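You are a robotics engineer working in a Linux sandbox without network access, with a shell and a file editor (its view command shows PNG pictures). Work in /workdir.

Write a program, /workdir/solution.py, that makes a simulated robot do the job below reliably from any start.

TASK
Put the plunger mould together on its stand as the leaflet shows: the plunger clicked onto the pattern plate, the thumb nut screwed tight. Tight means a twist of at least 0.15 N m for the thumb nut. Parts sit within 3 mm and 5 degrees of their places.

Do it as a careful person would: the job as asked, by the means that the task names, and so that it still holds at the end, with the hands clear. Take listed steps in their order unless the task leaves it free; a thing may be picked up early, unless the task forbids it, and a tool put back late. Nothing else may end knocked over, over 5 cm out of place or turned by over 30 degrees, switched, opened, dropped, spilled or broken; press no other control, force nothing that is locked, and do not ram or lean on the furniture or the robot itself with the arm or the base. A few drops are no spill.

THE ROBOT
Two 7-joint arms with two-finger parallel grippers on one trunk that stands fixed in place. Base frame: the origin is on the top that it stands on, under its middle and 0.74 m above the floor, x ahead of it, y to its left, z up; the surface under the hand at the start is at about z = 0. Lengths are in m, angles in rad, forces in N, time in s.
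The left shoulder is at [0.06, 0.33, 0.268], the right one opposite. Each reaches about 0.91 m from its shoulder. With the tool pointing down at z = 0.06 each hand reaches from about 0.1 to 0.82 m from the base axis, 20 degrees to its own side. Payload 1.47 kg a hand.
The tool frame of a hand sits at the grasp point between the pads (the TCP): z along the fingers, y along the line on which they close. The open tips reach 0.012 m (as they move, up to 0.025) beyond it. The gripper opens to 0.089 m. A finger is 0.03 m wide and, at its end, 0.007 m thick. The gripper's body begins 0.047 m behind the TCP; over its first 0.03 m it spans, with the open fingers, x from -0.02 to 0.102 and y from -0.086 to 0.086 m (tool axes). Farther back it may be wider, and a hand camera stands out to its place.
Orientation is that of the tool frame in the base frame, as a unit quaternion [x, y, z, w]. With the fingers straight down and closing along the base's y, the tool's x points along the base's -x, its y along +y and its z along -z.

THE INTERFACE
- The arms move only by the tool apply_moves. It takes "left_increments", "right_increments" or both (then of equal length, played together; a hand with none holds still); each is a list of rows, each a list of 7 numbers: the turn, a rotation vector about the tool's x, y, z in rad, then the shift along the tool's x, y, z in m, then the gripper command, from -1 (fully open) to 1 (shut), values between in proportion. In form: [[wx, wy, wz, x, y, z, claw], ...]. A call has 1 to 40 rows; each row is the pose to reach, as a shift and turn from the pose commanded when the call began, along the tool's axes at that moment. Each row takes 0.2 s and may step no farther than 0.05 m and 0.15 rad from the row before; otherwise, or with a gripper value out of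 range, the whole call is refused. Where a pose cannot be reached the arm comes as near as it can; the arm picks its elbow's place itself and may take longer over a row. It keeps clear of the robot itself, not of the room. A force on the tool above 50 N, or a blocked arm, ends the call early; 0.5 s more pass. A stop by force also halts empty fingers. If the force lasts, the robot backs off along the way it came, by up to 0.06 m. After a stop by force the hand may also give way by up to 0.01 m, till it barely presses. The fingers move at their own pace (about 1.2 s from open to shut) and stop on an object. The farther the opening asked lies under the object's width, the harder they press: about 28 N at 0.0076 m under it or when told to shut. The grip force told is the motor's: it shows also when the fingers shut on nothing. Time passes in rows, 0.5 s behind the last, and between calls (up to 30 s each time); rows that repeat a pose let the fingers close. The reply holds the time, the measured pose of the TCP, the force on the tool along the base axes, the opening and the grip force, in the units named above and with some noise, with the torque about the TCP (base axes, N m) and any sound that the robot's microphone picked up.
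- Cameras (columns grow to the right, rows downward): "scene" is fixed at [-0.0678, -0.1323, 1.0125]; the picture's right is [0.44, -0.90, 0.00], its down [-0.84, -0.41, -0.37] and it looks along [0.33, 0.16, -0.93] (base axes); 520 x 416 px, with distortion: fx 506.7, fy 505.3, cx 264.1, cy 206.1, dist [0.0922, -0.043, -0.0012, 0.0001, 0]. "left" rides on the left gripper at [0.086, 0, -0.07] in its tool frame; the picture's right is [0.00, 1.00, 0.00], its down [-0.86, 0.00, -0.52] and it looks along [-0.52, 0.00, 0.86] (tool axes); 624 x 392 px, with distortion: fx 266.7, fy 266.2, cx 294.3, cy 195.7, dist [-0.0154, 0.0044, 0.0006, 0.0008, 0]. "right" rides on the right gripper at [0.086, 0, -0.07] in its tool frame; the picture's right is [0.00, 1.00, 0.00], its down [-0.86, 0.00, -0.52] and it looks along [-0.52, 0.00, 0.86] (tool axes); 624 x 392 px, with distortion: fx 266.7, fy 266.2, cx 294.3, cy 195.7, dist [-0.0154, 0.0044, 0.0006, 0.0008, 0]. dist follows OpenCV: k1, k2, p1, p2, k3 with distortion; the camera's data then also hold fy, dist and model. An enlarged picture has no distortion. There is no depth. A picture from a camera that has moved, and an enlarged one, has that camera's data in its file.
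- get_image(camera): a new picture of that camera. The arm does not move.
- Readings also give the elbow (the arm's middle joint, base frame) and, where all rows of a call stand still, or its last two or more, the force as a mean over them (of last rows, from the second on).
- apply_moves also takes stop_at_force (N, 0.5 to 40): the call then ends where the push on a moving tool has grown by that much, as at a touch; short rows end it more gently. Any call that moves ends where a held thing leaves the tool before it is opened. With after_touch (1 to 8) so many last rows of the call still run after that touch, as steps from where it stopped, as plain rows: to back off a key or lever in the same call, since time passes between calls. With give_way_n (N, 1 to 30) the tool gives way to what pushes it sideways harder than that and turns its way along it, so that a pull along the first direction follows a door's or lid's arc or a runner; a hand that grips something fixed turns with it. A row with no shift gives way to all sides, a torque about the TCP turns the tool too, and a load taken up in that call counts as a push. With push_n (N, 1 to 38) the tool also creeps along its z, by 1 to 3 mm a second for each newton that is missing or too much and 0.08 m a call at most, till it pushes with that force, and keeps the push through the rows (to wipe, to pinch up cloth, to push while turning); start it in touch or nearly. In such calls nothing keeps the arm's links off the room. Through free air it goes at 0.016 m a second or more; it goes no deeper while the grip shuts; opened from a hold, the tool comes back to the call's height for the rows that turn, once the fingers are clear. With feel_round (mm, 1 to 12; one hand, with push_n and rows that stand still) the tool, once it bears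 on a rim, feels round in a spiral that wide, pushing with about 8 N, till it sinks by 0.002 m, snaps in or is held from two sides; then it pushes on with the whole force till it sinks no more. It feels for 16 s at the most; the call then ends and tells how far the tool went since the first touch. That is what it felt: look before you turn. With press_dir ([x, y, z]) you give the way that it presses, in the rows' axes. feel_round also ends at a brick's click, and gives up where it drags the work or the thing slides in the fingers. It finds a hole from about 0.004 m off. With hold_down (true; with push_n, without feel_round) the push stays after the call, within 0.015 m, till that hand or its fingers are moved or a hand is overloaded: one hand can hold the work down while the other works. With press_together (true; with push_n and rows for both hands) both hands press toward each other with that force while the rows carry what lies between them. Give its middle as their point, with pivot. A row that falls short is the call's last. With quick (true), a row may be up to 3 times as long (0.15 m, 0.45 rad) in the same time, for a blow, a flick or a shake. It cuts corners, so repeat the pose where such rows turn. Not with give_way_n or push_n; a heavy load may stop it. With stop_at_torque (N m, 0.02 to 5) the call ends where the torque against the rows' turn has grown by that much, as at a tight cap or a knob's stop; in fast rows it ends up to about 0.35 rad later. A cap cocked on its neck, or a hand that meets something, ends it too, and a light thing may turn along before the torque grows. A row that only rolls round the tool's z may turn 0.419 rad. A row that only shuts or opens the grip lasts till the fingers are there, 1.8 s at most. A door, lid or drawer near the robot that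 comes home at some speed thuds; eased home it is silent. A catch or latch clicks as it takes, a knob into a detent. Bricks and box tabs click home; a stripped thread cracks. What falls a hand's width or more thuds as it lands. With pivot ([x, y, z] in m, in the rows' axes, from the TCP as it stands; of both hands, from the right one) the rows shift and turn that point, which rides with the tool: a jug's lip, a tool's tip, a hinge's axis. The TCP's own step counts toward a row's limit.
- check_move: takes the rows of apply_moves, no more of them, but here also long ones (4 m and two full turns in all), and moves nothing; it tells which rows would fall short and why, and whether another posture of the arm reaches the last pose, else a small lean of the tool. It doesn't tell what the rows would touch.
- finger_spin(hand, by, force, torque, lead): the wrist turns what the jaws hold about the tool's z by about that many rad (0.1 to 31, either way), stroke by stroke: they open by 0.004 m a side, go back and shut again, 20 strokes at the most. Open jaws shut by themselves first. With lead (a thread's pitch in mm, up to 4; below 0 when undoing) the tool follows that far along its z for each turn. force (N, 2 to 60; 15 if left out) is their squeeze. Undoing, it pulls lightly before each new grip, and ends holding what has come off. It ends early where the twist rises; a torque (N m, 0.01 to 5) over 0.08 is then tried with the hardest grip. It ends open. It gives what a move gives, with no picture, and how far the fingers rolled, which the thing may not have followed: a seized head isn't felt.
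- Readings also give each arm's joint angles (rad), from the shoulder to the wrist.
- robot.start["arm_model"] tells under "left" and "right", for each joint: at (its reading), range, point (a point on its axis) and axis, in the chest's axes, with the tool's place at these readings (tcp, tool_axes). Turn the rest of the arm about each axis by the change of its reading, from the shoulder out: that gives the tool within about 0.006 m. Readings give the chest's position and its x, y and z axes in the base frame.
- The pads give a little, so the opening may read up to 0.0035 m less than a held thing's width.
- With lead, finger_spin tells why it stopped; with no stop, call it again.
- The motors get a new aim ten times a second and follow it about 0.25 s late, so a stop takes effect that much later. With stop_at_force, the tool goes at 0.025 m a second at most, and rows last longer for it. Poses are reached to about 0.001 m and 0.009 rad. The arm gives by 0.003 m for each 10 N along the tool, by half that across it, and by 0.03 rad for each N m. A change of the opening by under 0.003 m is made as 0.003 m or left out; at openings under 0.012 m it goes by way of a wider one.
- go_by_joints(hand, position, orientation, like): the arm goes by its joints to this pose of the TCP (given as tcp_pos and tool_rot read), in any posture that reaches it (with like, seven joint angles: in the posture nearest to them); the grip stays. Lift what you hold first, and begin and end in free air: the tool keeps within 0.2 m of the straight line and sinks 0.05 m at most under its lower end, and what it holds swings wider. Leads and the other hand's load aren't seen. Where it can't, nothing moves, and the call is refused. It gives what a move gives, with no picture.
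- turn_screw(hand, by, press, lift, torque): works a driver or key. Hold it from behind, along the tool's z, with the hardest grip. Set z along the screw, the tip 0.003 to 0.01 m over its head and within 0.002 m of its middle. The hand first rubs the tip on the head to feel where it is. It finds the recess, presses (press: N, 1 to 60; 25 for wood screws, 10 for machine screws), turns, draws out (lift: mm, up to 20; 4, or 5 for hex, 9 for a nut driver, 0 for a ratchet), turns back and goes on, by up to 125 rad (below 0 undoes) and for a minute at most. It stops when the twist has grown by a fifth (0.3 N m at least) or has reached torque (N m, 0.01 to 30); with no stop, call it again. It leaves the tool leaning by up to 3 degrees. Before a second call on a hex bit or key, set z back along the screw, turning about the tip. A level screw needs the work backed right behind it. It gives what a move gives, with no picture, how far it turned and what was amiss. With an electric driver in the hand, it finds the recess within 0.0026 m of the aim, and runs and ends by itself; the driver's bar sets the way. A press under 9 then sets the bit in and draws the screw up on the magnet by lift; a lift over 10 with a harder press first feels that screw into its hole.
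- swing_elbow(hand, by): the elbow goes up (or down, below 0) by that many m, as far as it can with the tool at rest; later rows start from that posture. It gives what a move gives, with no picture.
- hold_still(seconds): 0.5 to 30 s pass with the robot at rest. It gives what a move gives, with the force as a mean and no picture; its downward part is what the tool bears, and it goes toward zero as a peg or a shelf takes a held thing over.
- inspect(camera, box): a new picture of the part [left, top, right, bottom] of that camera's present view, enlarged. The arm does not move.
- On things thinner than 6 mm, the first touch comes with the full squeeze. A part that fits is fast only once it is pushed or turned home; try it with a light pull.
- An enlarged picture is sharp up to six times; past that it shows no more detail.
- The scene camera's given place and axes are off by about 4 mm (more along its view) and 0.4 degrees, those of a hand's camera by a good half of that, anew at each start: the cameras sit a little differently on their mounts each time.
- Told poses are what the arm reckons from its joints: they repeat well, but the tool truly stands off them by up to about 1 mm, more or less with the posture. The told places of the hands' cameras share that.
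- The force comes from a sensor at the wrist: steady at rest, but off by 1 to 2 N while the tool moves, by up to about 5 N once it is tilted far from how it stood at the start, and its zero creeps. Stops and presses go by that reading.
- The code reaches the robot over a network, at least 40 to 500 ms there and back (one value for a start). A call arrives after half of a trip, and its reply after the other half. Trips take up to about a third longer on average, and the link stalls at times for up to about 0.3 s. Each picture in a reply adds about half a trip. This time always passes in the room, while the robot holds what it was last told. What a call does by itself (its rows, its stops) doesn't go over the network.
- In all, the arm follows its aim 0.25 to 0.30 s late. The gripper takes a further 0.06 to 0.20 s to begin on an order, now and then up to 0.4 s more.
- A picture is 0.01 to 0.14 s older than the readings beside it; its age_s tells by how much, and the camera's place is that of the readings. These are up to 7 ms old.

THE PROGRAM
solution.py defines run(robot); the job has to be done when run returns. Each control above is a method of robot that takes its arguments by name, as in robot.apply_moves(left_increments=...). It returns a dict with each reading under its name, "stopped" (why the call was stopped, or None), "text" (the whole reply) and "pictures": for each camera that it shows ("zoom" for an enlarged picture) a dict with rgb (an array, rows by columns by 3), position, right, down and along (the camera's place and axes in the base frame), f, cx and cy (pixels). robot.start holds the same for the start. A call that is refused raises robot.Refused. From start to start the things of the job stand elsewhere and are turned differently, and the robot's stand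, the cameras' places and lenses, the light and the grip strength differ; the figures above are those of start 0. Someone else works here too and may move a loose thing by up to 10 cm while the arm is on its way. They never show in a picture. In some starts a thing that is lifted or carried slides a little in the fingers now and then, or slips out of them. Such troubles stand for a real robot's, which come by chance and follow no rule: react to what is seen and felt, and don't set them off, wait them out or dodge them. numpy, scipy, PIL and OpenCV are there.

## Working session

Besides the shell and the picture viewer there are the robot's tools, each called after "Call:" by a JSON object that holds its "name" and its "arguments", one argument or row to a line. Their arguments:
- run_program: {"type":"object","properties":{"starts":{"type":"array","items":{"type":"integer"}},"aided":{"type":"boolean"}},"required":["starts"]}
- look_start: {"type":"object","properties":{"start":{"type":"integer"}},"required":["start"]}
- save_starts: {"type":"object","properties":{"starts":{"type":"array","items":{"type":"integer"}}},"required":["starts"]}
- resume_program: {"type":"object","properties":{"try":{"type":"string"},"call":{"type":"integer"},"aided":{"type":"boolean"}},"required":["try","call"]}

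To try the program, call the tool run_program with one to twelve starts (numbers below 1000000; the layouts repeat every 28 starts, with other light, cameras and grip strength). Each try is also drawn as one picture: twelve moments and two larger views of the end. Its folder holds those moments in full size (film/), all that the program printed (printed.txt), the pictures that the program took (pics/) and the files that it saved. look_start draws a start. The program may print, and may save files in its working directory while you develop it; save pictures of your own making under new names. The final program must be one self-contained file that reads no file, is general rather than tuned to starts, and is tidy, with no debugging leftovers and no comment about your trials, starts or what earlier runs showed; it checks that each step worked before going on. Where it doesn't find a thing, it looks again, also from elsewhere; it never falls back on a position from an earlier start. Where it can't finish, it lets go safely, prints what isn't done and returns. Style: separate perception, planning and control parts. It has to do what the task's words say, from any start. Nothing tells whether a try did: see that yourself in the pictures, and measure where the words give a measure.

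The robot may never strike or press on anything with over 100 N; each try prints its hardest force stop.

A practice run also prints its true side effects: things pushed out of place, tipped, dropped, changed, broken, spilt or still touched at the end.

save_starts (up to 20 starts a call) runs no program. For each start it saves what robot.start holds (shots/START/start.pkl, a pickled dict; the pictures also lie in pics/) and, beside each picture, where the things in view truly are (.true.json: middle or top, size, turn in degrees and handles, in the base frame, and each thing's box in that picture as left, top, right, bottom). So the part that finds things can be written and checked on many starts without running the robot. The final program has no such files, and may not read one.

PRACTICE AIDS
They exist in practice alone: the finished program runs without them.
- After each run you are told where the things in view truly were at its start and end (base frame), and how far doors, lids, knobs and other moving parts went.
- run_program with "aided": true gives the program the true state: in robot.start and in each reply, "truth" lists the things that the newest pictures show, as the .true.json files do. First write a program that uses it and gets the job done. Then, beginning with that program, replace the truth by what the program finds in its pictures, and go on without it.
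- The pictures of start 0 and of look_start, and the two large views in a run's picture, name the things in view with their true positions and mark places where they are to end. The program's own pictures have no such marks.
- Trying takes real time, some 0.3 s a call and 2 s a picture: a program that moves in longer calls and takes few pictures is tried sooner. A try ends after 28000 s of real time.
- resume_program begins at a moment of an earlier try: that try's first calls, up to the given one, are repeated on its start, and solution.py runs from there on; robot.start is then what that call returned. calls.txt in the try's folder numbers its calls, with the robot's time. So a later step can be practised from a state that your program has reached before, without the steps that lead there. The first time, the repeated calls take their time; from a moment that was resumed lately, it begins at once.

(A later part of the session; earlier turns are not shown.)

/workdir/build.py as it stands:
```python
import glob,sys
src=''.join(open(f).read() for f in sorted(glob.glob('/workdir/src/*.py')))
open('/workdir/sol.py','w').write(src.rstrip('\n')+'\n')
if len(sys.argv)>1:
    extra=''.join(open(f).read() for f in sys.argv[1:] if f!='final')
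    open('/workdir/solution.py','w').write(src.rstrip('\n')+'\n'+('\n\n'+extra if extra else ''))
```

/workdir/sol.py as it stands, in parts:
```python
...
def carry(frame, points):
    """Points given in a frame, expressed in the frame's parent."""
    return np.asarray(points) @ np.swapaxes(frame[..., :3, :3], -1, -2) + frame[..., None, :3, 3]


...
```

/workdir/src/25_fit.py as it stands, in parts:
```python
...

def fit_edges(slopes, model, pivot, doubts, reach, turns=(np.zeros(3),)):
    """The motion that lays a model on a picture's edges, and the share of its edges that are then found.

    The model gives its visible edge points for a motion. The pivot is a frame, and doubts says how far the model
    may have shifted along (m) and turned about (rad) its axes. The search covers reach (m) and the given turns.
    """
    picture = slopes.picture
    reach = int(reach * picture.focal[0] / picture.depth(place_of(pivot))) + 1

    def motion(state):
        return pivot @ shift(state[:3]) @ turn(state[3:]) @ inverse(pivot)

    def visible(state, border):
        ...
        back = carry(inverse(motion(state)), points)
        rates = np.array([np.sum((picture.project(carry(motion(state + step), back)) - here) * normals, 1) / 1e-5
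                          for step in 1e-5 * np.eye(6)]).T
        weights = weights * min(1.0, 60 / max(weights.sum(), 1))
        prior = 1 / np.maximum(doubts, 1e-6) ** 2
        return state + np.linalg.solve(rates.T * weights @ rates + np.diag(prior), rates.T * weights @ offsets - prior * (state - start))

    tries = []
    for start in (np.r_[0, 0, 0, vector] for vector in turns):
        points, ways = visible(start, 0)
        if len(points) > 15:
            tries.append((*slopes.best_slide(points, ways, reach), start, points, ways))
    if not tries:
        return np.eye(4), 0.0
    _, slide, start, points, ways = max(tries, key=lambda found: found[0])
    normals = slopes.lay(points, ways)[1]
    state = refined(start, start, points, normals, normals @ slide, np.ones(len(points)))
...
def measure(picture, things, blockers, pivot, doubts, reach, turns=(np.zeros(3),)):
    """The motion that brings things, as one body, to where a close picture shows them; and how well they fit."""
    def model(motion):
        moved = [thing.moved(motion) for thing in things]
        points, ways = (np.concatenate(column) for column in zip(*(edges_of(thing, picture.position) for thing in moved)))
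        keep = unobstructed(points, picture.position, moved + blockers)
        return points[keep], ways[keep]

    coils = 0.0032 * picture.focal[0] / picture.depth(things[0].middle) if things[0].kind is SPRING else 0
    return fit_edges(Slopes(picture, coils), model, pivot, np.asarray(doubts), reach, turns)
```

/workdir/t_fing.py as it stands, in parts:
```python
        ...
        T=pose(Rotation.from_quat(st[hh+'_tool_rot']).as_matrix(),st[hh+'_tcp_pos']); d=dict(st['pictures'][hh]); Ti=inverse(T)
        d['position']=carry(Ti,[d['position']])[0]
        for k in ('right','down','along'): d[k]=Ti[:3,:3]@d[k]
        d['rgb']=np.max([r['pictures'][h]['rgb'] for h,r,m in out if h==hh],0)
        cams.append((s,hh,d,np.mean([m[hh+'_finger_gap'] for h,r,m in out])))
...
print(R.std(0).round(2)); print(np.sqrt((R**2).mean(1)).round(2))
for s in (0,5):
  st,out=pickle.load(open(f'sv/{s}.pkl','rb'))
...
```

```bash
cd /workdir; cat runs/005_start0/pics/019_zoom.json; echo; ls runs/005_start0/pics | sed -n 1,14p; cat runs/005_start0/pics/018_right.json; echo; python - <<'E'
s=open('/workdir/src/25_fit.py').read()
s=s.replace("def fit_edges(slopes, model, pivot, doubts, reach, turns=(np.zeros(3),)):","def fit_edges(slopes, model, pivot, doubts, reach, starts=np.zeros((1, 6))):")
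s=s.replace("The search covers reach (m) and the given turns.","The search goes reach (m) sideways from each start.")
s=s.replace("for start in (np.r_[0, 0, 0, vector] for vector in turns):","for start in starts:")
s=s.replace("reach, turns=(np.zeros(3),)):","reach, starts=np.zeros((1, 6))):").replace("reach, turns)","reach, starts)")
open('/workdir/src/25_fit.py','w').write(s)
s=open('/workdir/t_fing.py').read()
s=s[:s.index("for s in (0,5)")]
s=s.replace(",.007)",",.008,np.arange(-.006,.0061,.0015)[:,None]*[-.72,0,.69,0,0,0])")
s=s.replace("d['position']=carry(Ti,[d['position']])[0]","d['position']=np.array([.0857,0,-.07])")
s=s.replace("for k in ('right','down','along'): d[k]=Ti[:3,:3]@d[k]","d['right']=Y; d['down']=np.array([-.85587,0,-.51719]); d['along']=np.cross(Y,d['down'])")
s=s.replace("[r['pictures'][h]['rgb'] for h,r,m in out if h==hh],0)","[r['pictures'][h]['rgb'] for h,r,m in out if h==hh],0).clip(0,70)")
open('/workdir/t_fing.py','w').write(s)
E
python build.py; python t_fing.py | tail -16
```

```text
{"position": [0.3363, -0.1643, 0.1401], "right": [0.0012, -1.0, -0.0002], "down": [-0.8571, -0.0013, 0.5153], "along": [-0.5153, -0.0005, -0.8571], "f": 1721.7, "cx": 320.4, "cy": 159.9, "age_s": 0.097}
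000_left.json
000_left.png
000_right.json
000_right.png
000_scene.json
000_scene.png
006_right.json
006_right.png
007_zoom.json
007_zoom.png
012_right.json
012_right.png
013_zoom.json
013_zoom.png
{"position": [0.3364, -0.1642, 0.1401], "right": [0.0013, -1.0, 0.0001], "down": [-0.8568, -0.0011, 0.5157], "along": [-0.5157, -0.0008, -0.8568], "f": 266.7, "cx": 294.3, "cy": 195.7, "fy": 266.2, "dist": [-0.0154, 0.0044, 0.0006, 0.0008, 0], "model": "radial", "age_s": 0.092}
 [  0.        0.        0.        0.        0.        0.        0.        0.        0.        0.        0.        0.00008]]
0 mean [ 1.289 -0.214 -0.515  0.072  0.943  0.025] sd [2.25  1.306 2.846 1.222 0.65  1.403] q 0.9270833333333334 0.9980244252873564 res 0.7526888216238062 0.2535930335582786
1 mean [-0.016 -0.215  0.003  0.055  0.073  0.048] sd [2.248 1.303 2.851 1.285 0.874 1.389] q 1.0 1.0 res 0.05727052780773878 0.25176940360763034
2 mean [-0.004 -0.215 -0.     0.058  0.001  0.046] sd [2.248 1.302 2.851 1.285 0.88  1.386] q 1.0 1.0 res 0.032959276936388206 0.2516422374593887
3 mean [-0.002 -0.215 -0.001  0.06  -0.004  0.044] sd [2.248 1.302 2.851 1.286 0.88  1.387] q 1.0 1.0 res 0.03558359172349975 0.25162376841932127
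4 mean [-0.002 -0.215 -0.     0.058  0.     0.044] sd [2.248 1.302 2.851 1.287 0.879 1.385] q 1.0 1.0 res 0.027649830542599584 0.2519238235506706
[[[15.27, 2.5, 10.48], [15.27, 6.0, 10.51]], [[11.27, -0.03, 10.49], [-9.73, 0.03, 10.49]], [[-12.73, -0.25, 6.49], [-12.73, -0.31, -16.51]], [[15.27, 7.14, 8.49], [15.27, 7.17, -0.51]]]
[[-2.539 -0.478 -1.423  0.552 -0.597 -0.311]
 [ 0.442 -1.748 -1.084  1.013  1.317 -0.502]
 [-3.436  0.386  1.301 -0.081 -0.241  0.688]
 [ 1.721  0.993 -0.892  0.344 -1.271 -0.387]]
[0.11 0.12 0.12 0.12 0.11 0.1  0.1  0.09 0.11 0.12 0.12 0.12 0.19 0.19 0.18 0.19 0.18 0.18 0.2  0.18 0.17 0.19 0.2  0.19 0.37 0.39 0.35 0.39 0.36 0.38 0.35 0.38 0.37 0.36 0.37 0.35 0.33 0.32 0.3
 0.3  0.33 0.31 0.31 0.32 0.32 0.33 0.34 0.34 0.13 0.12 0.16 0.14 0.12 0.13 0.14 0.15 0.15 0.15 0.14 0.14 0.2  0.2  0.15 0.14 0.15 0.16 0.14 0.16 0.16 0.19 0.2  0.2  0.41 0.39 0.37 0.38 0.38 0.34
 0.38 0.38 0.38 0.38 0.37 0.34 0.32 0.32 0.32 0.34 0.34 0.34 0.35 0.36 0.36 0.37 0.38 0.38]
[0.24 0.42 0.15 0.33 0.13 0.43 0.32 0.35 0.53 0.1  0.31 0.33 0.18 0.24 0.5  0.14 0.48 0.15 0.19 0.4  0.16 0.16 0.17 0.24 0.17 0.21 0.24 0.26 0.49 0.1  0.19 0.14 0.21 0.25 0.24 0.14 0.14 0.16 0.17
 0.13 0.21 0.15 0.18 0.4  0.4  0.11 0.14 0.29 0.28 0.15 0.4  0.18 0.55 0.34 0.16 0.09 0.18 0.13]
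```

```bash
cd /workdir && ls && cat build.py && wc -l src/* && cat src/00_head.py src/10_things.py
```

```text
build.py
col.py
dev.py
exp.py
lib0.py
meas.py
mont.py
ov.py
pics
runs
shape.py
shots
sol.py
solution.py
src
start0
sv
t_fing.py
t_fit.py
t_kin.py
t_ov.py
t_ov2.py
t_sv.py
top.py
v
worlds.pkl
import glob,sys
src=''.join(open(f).read() for f in sorted(glob.glob('/workdir/src/*.py')))
open('/workdir/sol.py','w').write(src.rstrip('\n')+'\n')
if len(sys.argv)>1:
    extra=''.join(open(f).read() for f in sys.argv[1:] if f!='final')
    open('/workdir/solution.py','w').write(src.rstrip('\n')+'\n'+('\n\n'+extra if extra else ''))
   90 src/00_head.py
  125 src/10_things.py
  302 src/20_see.py
  145 src/25_fit.py
  138 src/30_kin.py
  214 src/35_plan.py
 1014 total
"""Put the plunger mould together on its stand with a two-armed robot.

The file has five parts: geometry, what is known of the things, perception
(pictures to poses), planning (poses to postures and paths) and control (the
robot's calls). The job at the end ties them together.
"""
import itertools
from dataclasses import dataclass, field, replace

import cv2
import numpy as np
from scipy.sparse.csgraph import dijkstra
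from scipy.spatial.transform import Rotation

HANDS = ("left", "right")
X, Y, Z = np.eye(3)


class Trouble(Exception):
    """A step did not work out; it may be tried again."""


# =============================================================================
# Geometry: poses are 4 x 4 matrices, alone or in stacks
# =============================================================================

def norm(v):
    return np.linalg.norm(v, axis=-1)


def unit(v):
    return v / np.maximum(norm(v), 1e-12)[..., None]


def wrap(angle, period=2 * np.pi):
    return (angle + period / 2) % period - period / 2


def heading(angle):
    return np.array([np.cos(angle), np.sin(angle), 0.0])


def pose(rotation=np.eye(3), position=(0, 0, 0)):
    matrix = np.eye(4)
    matrix[:3, :3], matrix[:3, 3] = rotation, position
    return matrix


def shift(vector):
    return pose(position=vector)


def turn(vector):
    return pose(Rotation.from_rotvec(vector).as_matrix())


def turned_about(frame, vector, point):
    """The pose after a turn about an axis through a point, both in the base frame."""
    return shift(point) @ turn(vector) @ shift(-np.asarray(point)) @ frame


def inverse(frame):
    return np.linalg.inv(frame)


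def carry(frame, points):
    """Points given in a frame, expressed in the frame's parent."""
    return np.asarray(points) @ np.swapaxes(frame[..., :3, :3], -1, -2) + frame[..., None, :3, 3]


def place_of(frame):
    return frame[..., :3, 3]


def axis_of(frame):
    return frame[..., :3, 2]


def rotation_vector(frame):
    return Rotation.from_matrix(frame[..., :3, :3]).as_rotvec()


def angle_between(a, b):
    return np.arccos(np.clip(np.sum(unit(a) * unit(b), -1), -1, 1))


def segment_distance(points, a, b):
    along = np.clip((points - a) @ (b - a) / max((b - a) @ (b - a), 1e-12), 0, 1)
    return norm(points - a - along[..., None] * (b - a))


# =============================================================================
# The things: each has its origin in the middle of its underside, z along its axis
# =============================================================================

UPRIGHT, LYING, UPSIDE_DOWN = 0.0, np.pi / 2, np.pi
SQUARE = ((1, 1), (-1, 1), (-1, -1), (1, -1))
LOBE_DEPTH = 0.001


@dataclass(frozen=True, eq=False)
class Kind:
    """A body of revolution, or a bar or block if it has sides."""
    name: str
    colour: str
    outline_mm: tuple               # (radius, height) from the bottom up
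    tilts: tuple = (UPRIGHT,)       # the leans of its axis in which it can rest
    sides: tuple = ()               # half length and half width
    hole_mm: float = 0              # half the width of the hole in its top
    blunt_mm: tuple = ()            # corners of the outline that show no edge, nor does the wall above them
    lobes: int = 0                  # round its widest part
    coloured: tuple = (0, 1)        # the heights between which it has its colour

    @property
    def outline(self):
        return np.array(self.outline_mm) / 1000

    @property
    def height(self):
        return self.outline[-1, 1]

    @property
    def radius(self):
        return self.outline[:, 0].max()

    def ring(self, radius, height):
        """The corners of its cross-section at a corner of the outline."""
        if self.sides:
            return np.array([(x * self.sides[0], y * self.sides[1], height) for x, y in SQUARE])
        points = circle(radius, height, int(np.clip(radius * 6000, 24, 96)))
        if self.lobes and radius == self.radius:
            points[:, :2] *= 1 - LOBE_DEPTH / radius * np.sin(self.lobes / 2 * np.arctan2(points[:, 1:2], points[:, :1])) ** 2
        return points

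    def holes(self):
        half = self.hole_mm / 1000
        square = np.array([(x * half, y * half, self.height) for x, y in SQUARE])
        return [square if self.sides else circle(half, self.height, 32)] if half else []

    def pieces(self, heights=(0, 1)):
        """Clouds of points whose convex hulls make up the body."""
        if self.sides:
            return [np.r_[self.ring(0, 0), self.ring(0, self.height)]]
        return [np.r_[circle(*low, 20), circle(*high, 20)] for low, high in itertools.pairwise(self.outline)
                if heights[0] <= low[1] < high[1] <= heights[1]]

    def resting(self, xy, yaw=0.0, tilt=UPRIGHT):
        """Its pose on the table, with its middle over xy."""
        frame = turn(Z * yaw) @ turn(Y * tilt)
        lowest = np.min(self.outline[:, 1] * np.cos(tilt) - self.outline[:, 0] * np.sin(tilt))
        middle = axis_of(frame) * self.height / 2
        return shift([xy[0] - middle[0], xy[1] - middle[1], -lowest]) @ frame

    def contains(self, points, skin=0.0):
        """Which points, given in its own frame, lie deeper inside than skin."""
        height = points[..., 2]
        within = (height > skin) & (height < self.height - skin)
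        if self.sides:
            return within & np.all(np.abs(points[..., :2]) < np.subtract(self.sides, skin), -1)
        radii, heights = self.outline[:, 0], self.outline[:, 1] + 1e-9 * np.arange(len(self.outline))
        wall = np.minimum(np.interp(height - skin, heights, radii), np.interp(height + skin, heights, radii))
        return within & (norm(points[..., :2]) < wall - skin - LOBE_DEPTH * bool(self.lobes))


def circle(radius, height, count):
    angles = np.arange(count) * 2 * np.pi / count
    return np.c_[radius * np.cos(angles), radius * np.sin(angles), np.full(count, height)]


STAND = Kind("stand", "dark or wood", ((45, 0), (45, 14), (22.5, 14), (22.5, 48), (16.5, 48), (14.5, 52)))
PLATE = Kind("pattern plate", "pink", ((23.5, 0), (23.5, 12), (6, 12), (6, 18.4), (5, 19.4)))
PLUNGER = Kind("plunger", "green", ((23.5, 0), (23.5, 12), (5, 12), (5, 84), (3.4, 84), (3.4, 98), (3, 98), (3, 110)),
               tilts=(np.radians(101.8), UPRIGHT), blunt_mm=((3.4, 84), (3.4, 98)), coloured=(0, 0.085))
BARREL = Kind("barrel", "grey", ((27.5, 0), (27.5, 64), (11, 64), (11, 74)), (UPRIGHT, LYING), hole_mm=5.6)
SPRING = Kind("spring", "grey", ((7.8, 0), (7.8, 45)), (UPRIGHT, LYING))
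COLLAR = Kind("collar", "yellow", ((12, 0), (12, 10)), hole_mm=6.55)
HANDLE = Kind("handle", "green", ((41.5, 0), (41.5, 14)), sides=(0.04, 0.011), hole_mm=4.05)
NUT = Kind("thumb nut", "pink", ((7, 0), (7, 4.6), (13.5, 4.6), (13.5, 17), (11.25, 19)), lobes=8)
SHANK = Kind("square shank", "grey", ((5, 0), (5, 14)), sides=(0.0035, 0.0035))
BLOCK = Kind("peg block", "wood", ((42.5, 0), (42.5, 12)), sides=(0.03, 0.03))
TUB = Kind("tub", "yellow", ((55, 0), (55, 112), (56, 112), (56, 128)), coloured=(0.11, 1))
PARTS = (PLATE, PLUNGER, BARREL, SPRING, COLLAR, HANDLE, NUT)
# The height of each part's underside over the table in the finished mould.
SEAT = {STAND: 0.0, PLATE: 0.048, PLUNGER: 0.060, BARREL: 0.014, SPRING: 0.088, COLLAR: 0.133, HANDLE: 0.144, NUT: 0.158}
# The leaflet's easel, seen from its side: (back from its front edge, height); and its width.
EASEL, EASEL_WIDTH = np.array([(0, 0), (0.134, 0.265), (0.14, 0.265), (0.193, 0)]), 0.42


@dataclass(frozen=True, eq=False)
class Thing:
    """A kind of thing at a pose."""
    kind: Kind
    frame: np.ndarray

    @property
    def middle(self):
        return place_of(self.frame) + axis_of(self.frame) * self.kind.height / 2

    @property
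    def tilt(self):
        return angle_between(axis_of(self.frame), Z)

    @property
    def yaw(self):
        return np.arctan2(-self.frame[0, 1], self.frame[1, 1])

    def pieces(self, heights=(0, 1)):
        return [carry(self.frame, piece) for piece in self.kind.pieces(heights)]

    def moved(self, by):
        return Thing(self.kind, by @ self.frame)

    def contains(self, points, skin=0.0):
        return self.kind.contains((points - place_of(self.frame)) @ self.frame[:3, :3], skin)
```

```bash
cd /workdir && cat src/20_see.py
```

```text
# =============================================================================
# Perception: finding the table, the leaflet and the things
# =============================================================================

# Colours as (log red/green, log blue/green), counted from the table's, and how far they stray.
CHROMA = {"pink": (.70, .64, .30), "yellow": (.10, -.70, .18), "green": (-.81, -.15, .25),
          "wood": (.125, -.15, .09), "neutral": (-.11, .21, .10)}
CELL = 0.005


class Picture:
    """A camera's picture with its geometry."""

    def __init__(self, data, correction=np.zeros(3)):
        self.rgb = data["rgb"]
        self.height, self.width = self.rgb.shape[:2]
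        self.position = np.add(data["position"], correction)
        self.axes = np.array([data["right"], data["down"], data["along"]])
        self.focal = np.array([data["f"], data.get("fy", data["f"])])
        self.centre = np.array([data["cx"], data["cy"]])
        self.distortion = np.array(data.get("dist", np.zeros(5)), float)

    def depth(self, points):
        return (points - self.position) @ self.axes[2]

    def project(self, points):
        """Pixels (column, row) of points; those beside or behind the camera come out far off."""
        local = (points - self.position) @ self.axes.T
        xy = np.clip(local[..., :2] / np.maximum(local[..., 2:], 1e-3), -8, 8)
        k1, k2, p1, p2, k3 = self.distortion
        x, y = np.moveaxis(np.clip(xy, -1.5, 1.5), -1, 0)
        r2 = x * x + y * y
        bend = r2 * (k1 + r2 * (k2 + r2 * k3))
        extra = np.stack([x * bend + 2 * p1 * x * y + p2 * (r2 + 2 * x * x),
                          y * bend + 2 * p2 * x * y + p1 * (r2 + 2 * y * y)], -1)
        return (xy + extra) * self.focal + self.centre

    def inside(self, pixels, border=0):
        return np.all((pixels >= border) & (pixels <= np.array([self.width, self.height]) - 1 - border), -1)

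    def ray(self, pixel):
        xy = cv2.undistortPoints(np.reshape((pixel - self.centre) / self.focal, (1, 1, 2)), np.eye(3), self.distortion)
        return np.append(xy, 1) @ self.axes

    def at_height(self, pixel, height):
        ray = self.ray(pixel)
        return self.position + ray * (height - self.position[2]) / min(ray[2], -1e-3)

    def log_colour(self, blur):
        return np.log(cv2.GaussianBlur(self.rgb.astype(np.float32), (0, 0), blur) + 3)


def sample(image, pixels, outside=0.0):
    """The image's values at the pixels (rows, columns, 2)."""
    return cv2.remap(image, pixels.astype(np.float32), None, cv2.INTER_LINEAR, borderValue=(outside,) * 4)


def paint(mask, clouds, origin=0):
    """Fill the convex hull of each cloud of pixels."""
    for cloud in clouds:
        corners = np.round(np.clip(cloud - origin, -5000, 5000) * 16).astype(np.int32)
        cv2.fillConvexPoly(mask, cv2.convexHull(corners), 1, shift=4)
    return mask


def ball_clouds(picture, centres, radii):
    """The outlines of balls in a picture."""
    sight = unit(centres - picture.position)
    ahead = (sight @ picture.axes[2] > 0.3) & (picture.depth(centres) > 1.2 * radii)
    across = unit(np.cross(sight, picture.axes[1]))
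    rim = circle(1, 0, 12)[:, :2] @ np.stack([across, np.cross(sight, across)], 1)
    return picture.project((centres[:, None] + radii[:, None, None] * rim)[ahead])


def table_colour(picture):
    """The commonest (chroma, chroma, log brightness) of a picture on the table ahead of the robot."""
    x, y = np.meshgrid(np.arange(0.1, 0.45, CELL), np.arange(-0.3, 0.4, CELL))
    colour = sample(picture.log_colour(1.5), picture.project(np.stack([x, y, 0 * x], -1)), np.nan).reshape(-1, 3)
    colour = colour[np.isfinite(colour).all(1) & (colour[:, 1] > 3.6)]
    return np.c_[colour[:, 0] - colour[:, 1], colour[:, 2] - colour[:, 1], colour[:, 1]]


def white_balance(pictures):
    """The table's colour as one camera sees it: the yellower of the two commonest hues, the other being grey."""
    colours = np.concatenate([table_colour(picture) for picture in pictures])
    guesses = colours[::max(1, len(colours) // 300)]
    near = norm(colours[None, ::5, :2] - guesses[:, None, :2]) < 0.05
    greyer = norm(colours[None, ::5, :2] - guesses[:, None, :2] - CHROMA["neutral"][:2]) < 0.05
    best = guesses[np.argmax(near.sum(1) + np.minimum(greyer.sum(1), 20 * near.sum(1)))]
    return np.median(colours[norm(colours[:, :2] - best[:2]) < 0.06], 0)


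class View:
    """A hand camera's whole picture, sorted into colours, with the robot left out."""

    def __init__(self, picture, balance, robot_balls):
        self.picture = picture
        colour = picture.log_colour(0.7)
        chroma = colour[..., ::2] - colour[..., 1:2] - balance[:2]
        light = colour[..., 1] - balance[2]
        masks = {}
        for name, (a, b, stray) in CHROMA.items():
            share = chroma @ np.array([a, b]) / (a * a + b * b)
            masks[name] = (share > (0.38 if name == "neutral" else 0.5)) & (share < 2.3) & (norm(chroma - share[..., None] * (a, b)) < stray)
        masks["table"] = (norm(chroma) < 0.09) & (light > -1.0)
        masks["floor"] = (chroma @ unit(np.array(CHROMA["neutral"][:2])) > 0.42) & (chroma[..., 0] < -0.2) & (light > -1.0)
        dark = (light < -0.55) & (chroma[..., 1] > 0.08) & ~masks["pink"] & ~masks["green"]
        masks["dark or wood"] = dark | masks["wood"]
        masks["grey"] = masks["neutral"] & (light > -0.8)
        self.hidden = paint(np.zeros(light.shape, np.uint8), ball_clouds(picture, *robot_balls)) > 0
        self.hidden[-picture.height // 10:] = True
        self.masks = {name: mask & ~self.hidden for name, mask in masks.items()}

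    def shows(self, name, points):
        """Whether the picture has a colour where the points (rows, columns, 3) would be."""
        return sample(self.masks[name].view(np.uint8), self.picture.project(points)) > 0

    def covered_by(self, clouds, border):
        """The pixels that convex bodies cover, and a border round them."""
        pixels = [self.picture.project(cloud) for cloud in clouds if self.picture.depth(cloud).max() > 0.02]
        mask = paint(np.zeros(self.hidden.shape, np.uint8), pixels)
        return cv2.dilate(mask, np.ones((2 * border + 1,) * 2, np.uint8)) > 0


@dataclass(frozen=True)
class Table:
    """The table's edges (outward normal, distance, whether a wall stands there) and the leaflet's easel."""
    edges: tuple
    easel: np.ndarray

    def beyond(self, points):
        """How far points lie beyond the nearest edge; below zero on the table."""
        return np.max([points @ normal - distance for normal, distance, _ in self.edges], 0)

    def easel_corners(self):
        return carry(self.easel, [(back, side * EASEL_WIDTH / 2, height) for back, height in EASEL for side in (-1, 1)])

    def easel_distance(self, points):
        local = (points - place_of(self.easel)) @ self.easel[:3, :3]
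        normals = unit(np.diff(EASEL, axis=0)[:, ::-1] * (-1, 1))
        outside = np.max(local[..., ::2] @ normals.T - np.sum(EASEL[:-1] * normals, 1), -1)
        beside = np.abs(local[..., 1]) - EASEL_WIDTH / 2
        return np.where((outside > 0) & (beside > 0), np.hypot(outside, beside), np.maximum(outside, beside))


def find_table(views):
    """The table's rectangle, which of its edges have a wall, and the easel on it."""
    x, y = np.meshgrid(np.arange(-0.8, 1.3, CELL), np.arange(-1.2, 1.2, CELL))
    ground = np.stack([x, y, 0 * x], -1)
    top = np.any([view.shows("table", ground) for view in views], 0)
    solid = cv2.morphologyEx(top.view(np.uint8), cv2.MORPH_OPEN, np.ones((7, 7), np.uint8))
    count, labels, stats, _ = cv2.connectedComponentsWithStats(solid)
    if count < 2:
        raise Trouble("the table is not in view")
    cells = ground[labels == 1 + np.argmax(stats[1:, cv2.CC_STAT_AREA])]
    angle = np.radians(cv2.minAreaRect(cells[:, :2].astype(np.float32))[2])
    edges = []
    for quarter in range(4):
        normal, along = heading(angle + quarter * np.pi / 2), heading(angle + (quarter + 1) * np.pi / 2)
        distance = np.quantile(cells @ normal, 0.998)
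        strip = (np.linspace((cells @ along).min(), (cells @ along).max(), 80)[:, None, None] * along
                 + (distance + np.linspace(0.03, 0.15, 8))[:, None] * normal)
        open_room = sum(view.shows(name, strip).sum() for view in views for name in ("floor", "green"))
        wall = sum(view.shows("grey", strip).sum() for view in views)
        edges.append((normal, distance, open_room < 0.2 * wall + 20))
    off_table = Table(tuple(edges), None).beyond(ground) > 0
    return Table(tuple(edges), find_easel(views, ground[::2, ::2], top[::2, ::2], off_table[::2, ::2]))


def find_easel(views, ground, top, off_table):
    """The easel's pose: in the middle of its front edge, with x toward its back."""
    half = EASEL_WIDTH / 2
    offsets = ground[:51, :51] - ground[25, 25]
    guesses = []
    for yaw in np.radians(np.arange(0, 360, 5)):
        back, side = offsets @ heading(yaw), np.abs(offsets @ heading(yaw + np.pi / 2))
        under, before = [(side < half) & (back > low) & (back < high) for low, high in ((0, 0.1), (-0.03, 0))]
        score = (cv2.filter2D((~top & ~off_table).astype(np.float32), -1, under / under.sum())
                 + cv2.filter2D(top.astype(np.float32), -1, before / before.sum()))
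        guesses.append((score.max(), *ground[np.unravel_index(score.argmax(), score.shape)][:2], yaw))

    face = lambda side, share: (share * EASEL[1, 0], side, share * EASEL[1, 1])
    rim = [(side * half, share, side, 0) for side in (-1, 1) for share in np.linspace(0.03, 0.6, 12)]
    rim += [(side, 0, 0, -1) for side in np.linspace(-half, half, 16)]
    inner = np.array([face(s - step * ds, share - 3.4 * step * dh) for s, share, ds, dh in rim for step in (.003, .009, .02, .04)])
    outer = np.array([np.add(face(s, share), (step * dh, step * ds, 0)) for s, share, ds, dh in rim for step in (.003, .009, .02, .04)])

    def fit(guess):
        frame = shift([*guess[:2], 0]) @ turn(Z * guess[2])
        seen = sum(view.shows("table", carry(frame, np.stack([outer, inner]))).sum(1) for view in views)
        return seen[0] - 2.0 * seen[1], frame

    best = max((np.array(guess[1:]) for guess in sorted(guesses)[-6:]), key=lambda guess: fit(guess)[0])
    for step in (0.03, 0.02, 0.02, 0.01, 0.01, 0.005, 0.005, 0.002):
        near = [best + step * (a * heading(best[2]) / 2 + b * heading(best[2] + np.pi / 2) + 3 * c * Z)
                for a, b, c in itertools.product((0, -1, 1), repeat=3)]
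        best = max(near, key=lambda guess: fit(guess)[0])
    return fit(best)[1]


class Search:
    """Looks for things in views by laying their outlines over the patches of their colour."""

    def __init__(self, views, table):
        self.views, self.table = views, table
        self.blind, self.off_table = [], []
        for view in views:
            self.blind.append(view.hidden | view.covered_by([table.easel_corners()], 4))
            columns, rows = np.meshgrid(np.arange(view.picture.width), np.arange(view.picture.height))
            rays = np.dstack([(np.dstack([columns, rows]) - view.picture.centre) / view.picture.focal, 1 + 0 * rows]) @ view.picture.axes
            ground = view.picture.position - rays * view.picture.position[2] / np.minimum(rays[..., 2:], -1e-3)
            self.off_table.append(table.beyond(ground) > -0.012)

    def explain(self, things):
        """Leave out of further searches what these things cover."""
        for blind, view in zip(self.blind, self.views):
            blind |= view.covered_by([piece for thing in things for piece in thing.pieces()], 1)

    def evidence(self, index, colours):
        """+1 where a view has one of the colours, -1 where it has none, 0 where it cannot tell."""
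        mask = np.any([self.views[index].masks[colour] for colour in colours], 0).view(np.uint8)
        mask = cv2.morphologyEx(mask, cv2.MORPH_CLOSE, np.ones((3, 3), np.uint8))
        blind = self.blind[index] | (self.off_table[index] & bool(set(colours) - {"yellow", "pink"}))
        return np.where(blind, 0, 2.0 * mask - 1).astype(np.float32)

    @staticmethod
    def match(picture, evidence, things, reach):
        """Slide the things' outline by up to reach (m). Gives (agreement, share in view, pixels, the things there)."""
        pieces = [piece for thing in things for piece in thing.pieces(thing.kind.coloured)]
        middle = pieces[0].mean(0)
        spot = picture.project(middle)
        if min(picture.depth(piece).min() for piece in pieces) < 0.04 or not picture.inside(spot):
            return 0.0, 0.0, 0, things
        clouds = [picture.project(piece) for piece in pieces]
        low, high = np.concatenate(clouds).min(0), np.concatenate(clouds).max(0)
        scale = max(1.0, (high - low).max() / 70)
        rim = max(2, round(0.1 * (high - low).min() / scale))
        slide = int(np.ceil(reach * picture.focal[0] / picture.depth(middle) / scale))
        origin = low / scale - rim - 1
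        size = np.ceil((high - low) / scale).astype(int) + 2 * rim + 3
        inner = paint(np.zeros(size[::-1] * 3, np.uint8), [(cloud / scale - origin) * 3 + 1 for cloud in clouds])
        inner = cv2.resize(inner.astype(np.float32), size, interpolation=cv2.INTER_AREA)
        outer = cv2.dilate(inner, np.ones((2 * rim + 1,) * 2)) - inner
        window = cv2.warpAffine(evidence, np.c_[scale * np.eye(2), (origin - slide) * scale], size + 2 * slide,
                                flags=cv2.INTER_LINEAR | cv2.WARP_INVERSE_MAP)
        weights = inner / inner.sum() - outer / outer.sum()
        _, best, _, (column, row) = cv2.minMaxLoc(cv2.matchTemplate(window, weights, cv2.TM_CCORR))
        seen = np.abs(window[row:row + size[1], column:column + size[0]]) > 0.01
        moved = picture.at_height(spot + (np.array([column, row]) - slide) * scale, middle[2]) - middle
        return (best / max(np.sum(np.abs(weights) * seen), 0.5), np.sum(inner * seen) / inner.sum(),
                inner.sum() * scale ** 2, [thing.moved(shift(moved)) for thing in things])

    def proposals(self, picture, evidence, kind, riders):
        """For each patch of the right colour and size, the best fit in each way of resting."""
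        _, _, stats, centres = cv2.connectedComponentsWithStats((evidence > 0).view(np.uint8))
        for area, centre in zip(stats[1:, cv2.CC_STAT_AREA], centres[1:]):
            for tilt in kind.tilts:
                def lay(xy, yaw):
                    frame = kind.resting(xy, yaw, tilt)
                    return [Thing(kind, frame)] + [rider.moved(frame) for rider in riders]

                def fit(yaw, xy):
                    middle = np.mean([piece.mean(0) for piece in lay((0, 0), yaw)[0].pieces(kind.coloured)], 0)
                    xy = (picture.at_height(centre, middle[2]) - middle)[:2] if xy is None else xy
                    return (*self.match(picture, evidence, lay(xy, yaw), 0.3 * size), yaw)

                size = max(2 * kind.radius, kind.height, *(rider.middle[2] for rider in riders))
                spot = picture.at_height(centre, kind.height / 2)
                pixels = 2 * kind.radius * kind.height * (picture.focal[0] / norm(spot - picture.position)) ** 2
                if area < max(12, 0.1 * pixels) or self.table.beyond(spot) > 0.03:
                    continue
                turns = tilt not in (UPRIGHT, UPSIDE_DOWN) or kind.sides
                merit = lambda found: found[0] * np.sqrt(found[1])
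                best = max((fit(yaw, None) for yaw in np.radians(np.arange(0, 360, 20) if turns else [0])), key=merit)
                if best[0] > 0.25:
                    for step in (0.17, 0.08, 0.04) if turns else (0,):
                        best = max((fit(best[4] + change, best[3][0].middle) for change in {0, -step, step}), key=merit)
                    if best[0] > 0.45 and best[1] > 0.3:
                        yield best[3]

    def find(self, kind, riders=(), expected=None):
        """The thing of this kind that the views bear out best, or None. Riders sit on it, given in its frame."""
        colours = {kind.colour} | {rider.kind.colour for rider in riders}
        views = [(view.picture, self.evidence(index, colours)) for index, view in enumerate(self.views)]
        best_support, best = 0.0, None
        tried = []
        for things in (found for view in views for found in self.proposals(*view, kind, riders)):
            if any(np.allclose(things[0].frame[:3, 2:], other[:3, 2:], atol=0.003) for other in tried):
                continue
            tried.append(things[0].frame)
            fits = [self.match(*view, things, 0.008) for view in views]
            weights = [share ** 2 * min(1.0, np.sqrt(pixels) / 20) for _, share, pixels, _ in fits]
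            support = sum(weight * (fit[0] - 0.55) for weight, fit in zip(weights, fits))
            if expected is not None and norm(things[0].middle - expected.middle) < 0.015 and abs(things[0].tilt - expected.tilt) < 0.3:
                support += 0.08
            if support > max(best_support, 0.04) and self.table.beyond(things[0].middle) < 0:
                trust = [fit[1] ** 2 * fit[2] * max(fit[0] - 0.45, 0) ** 2 for fit in fits]
                middle = np.average([fit[3][0].middle for fit in fits], 0, trust)
                best_support, best = support, things[0].moved(shift(middle - things[0].middle))
        return best
```

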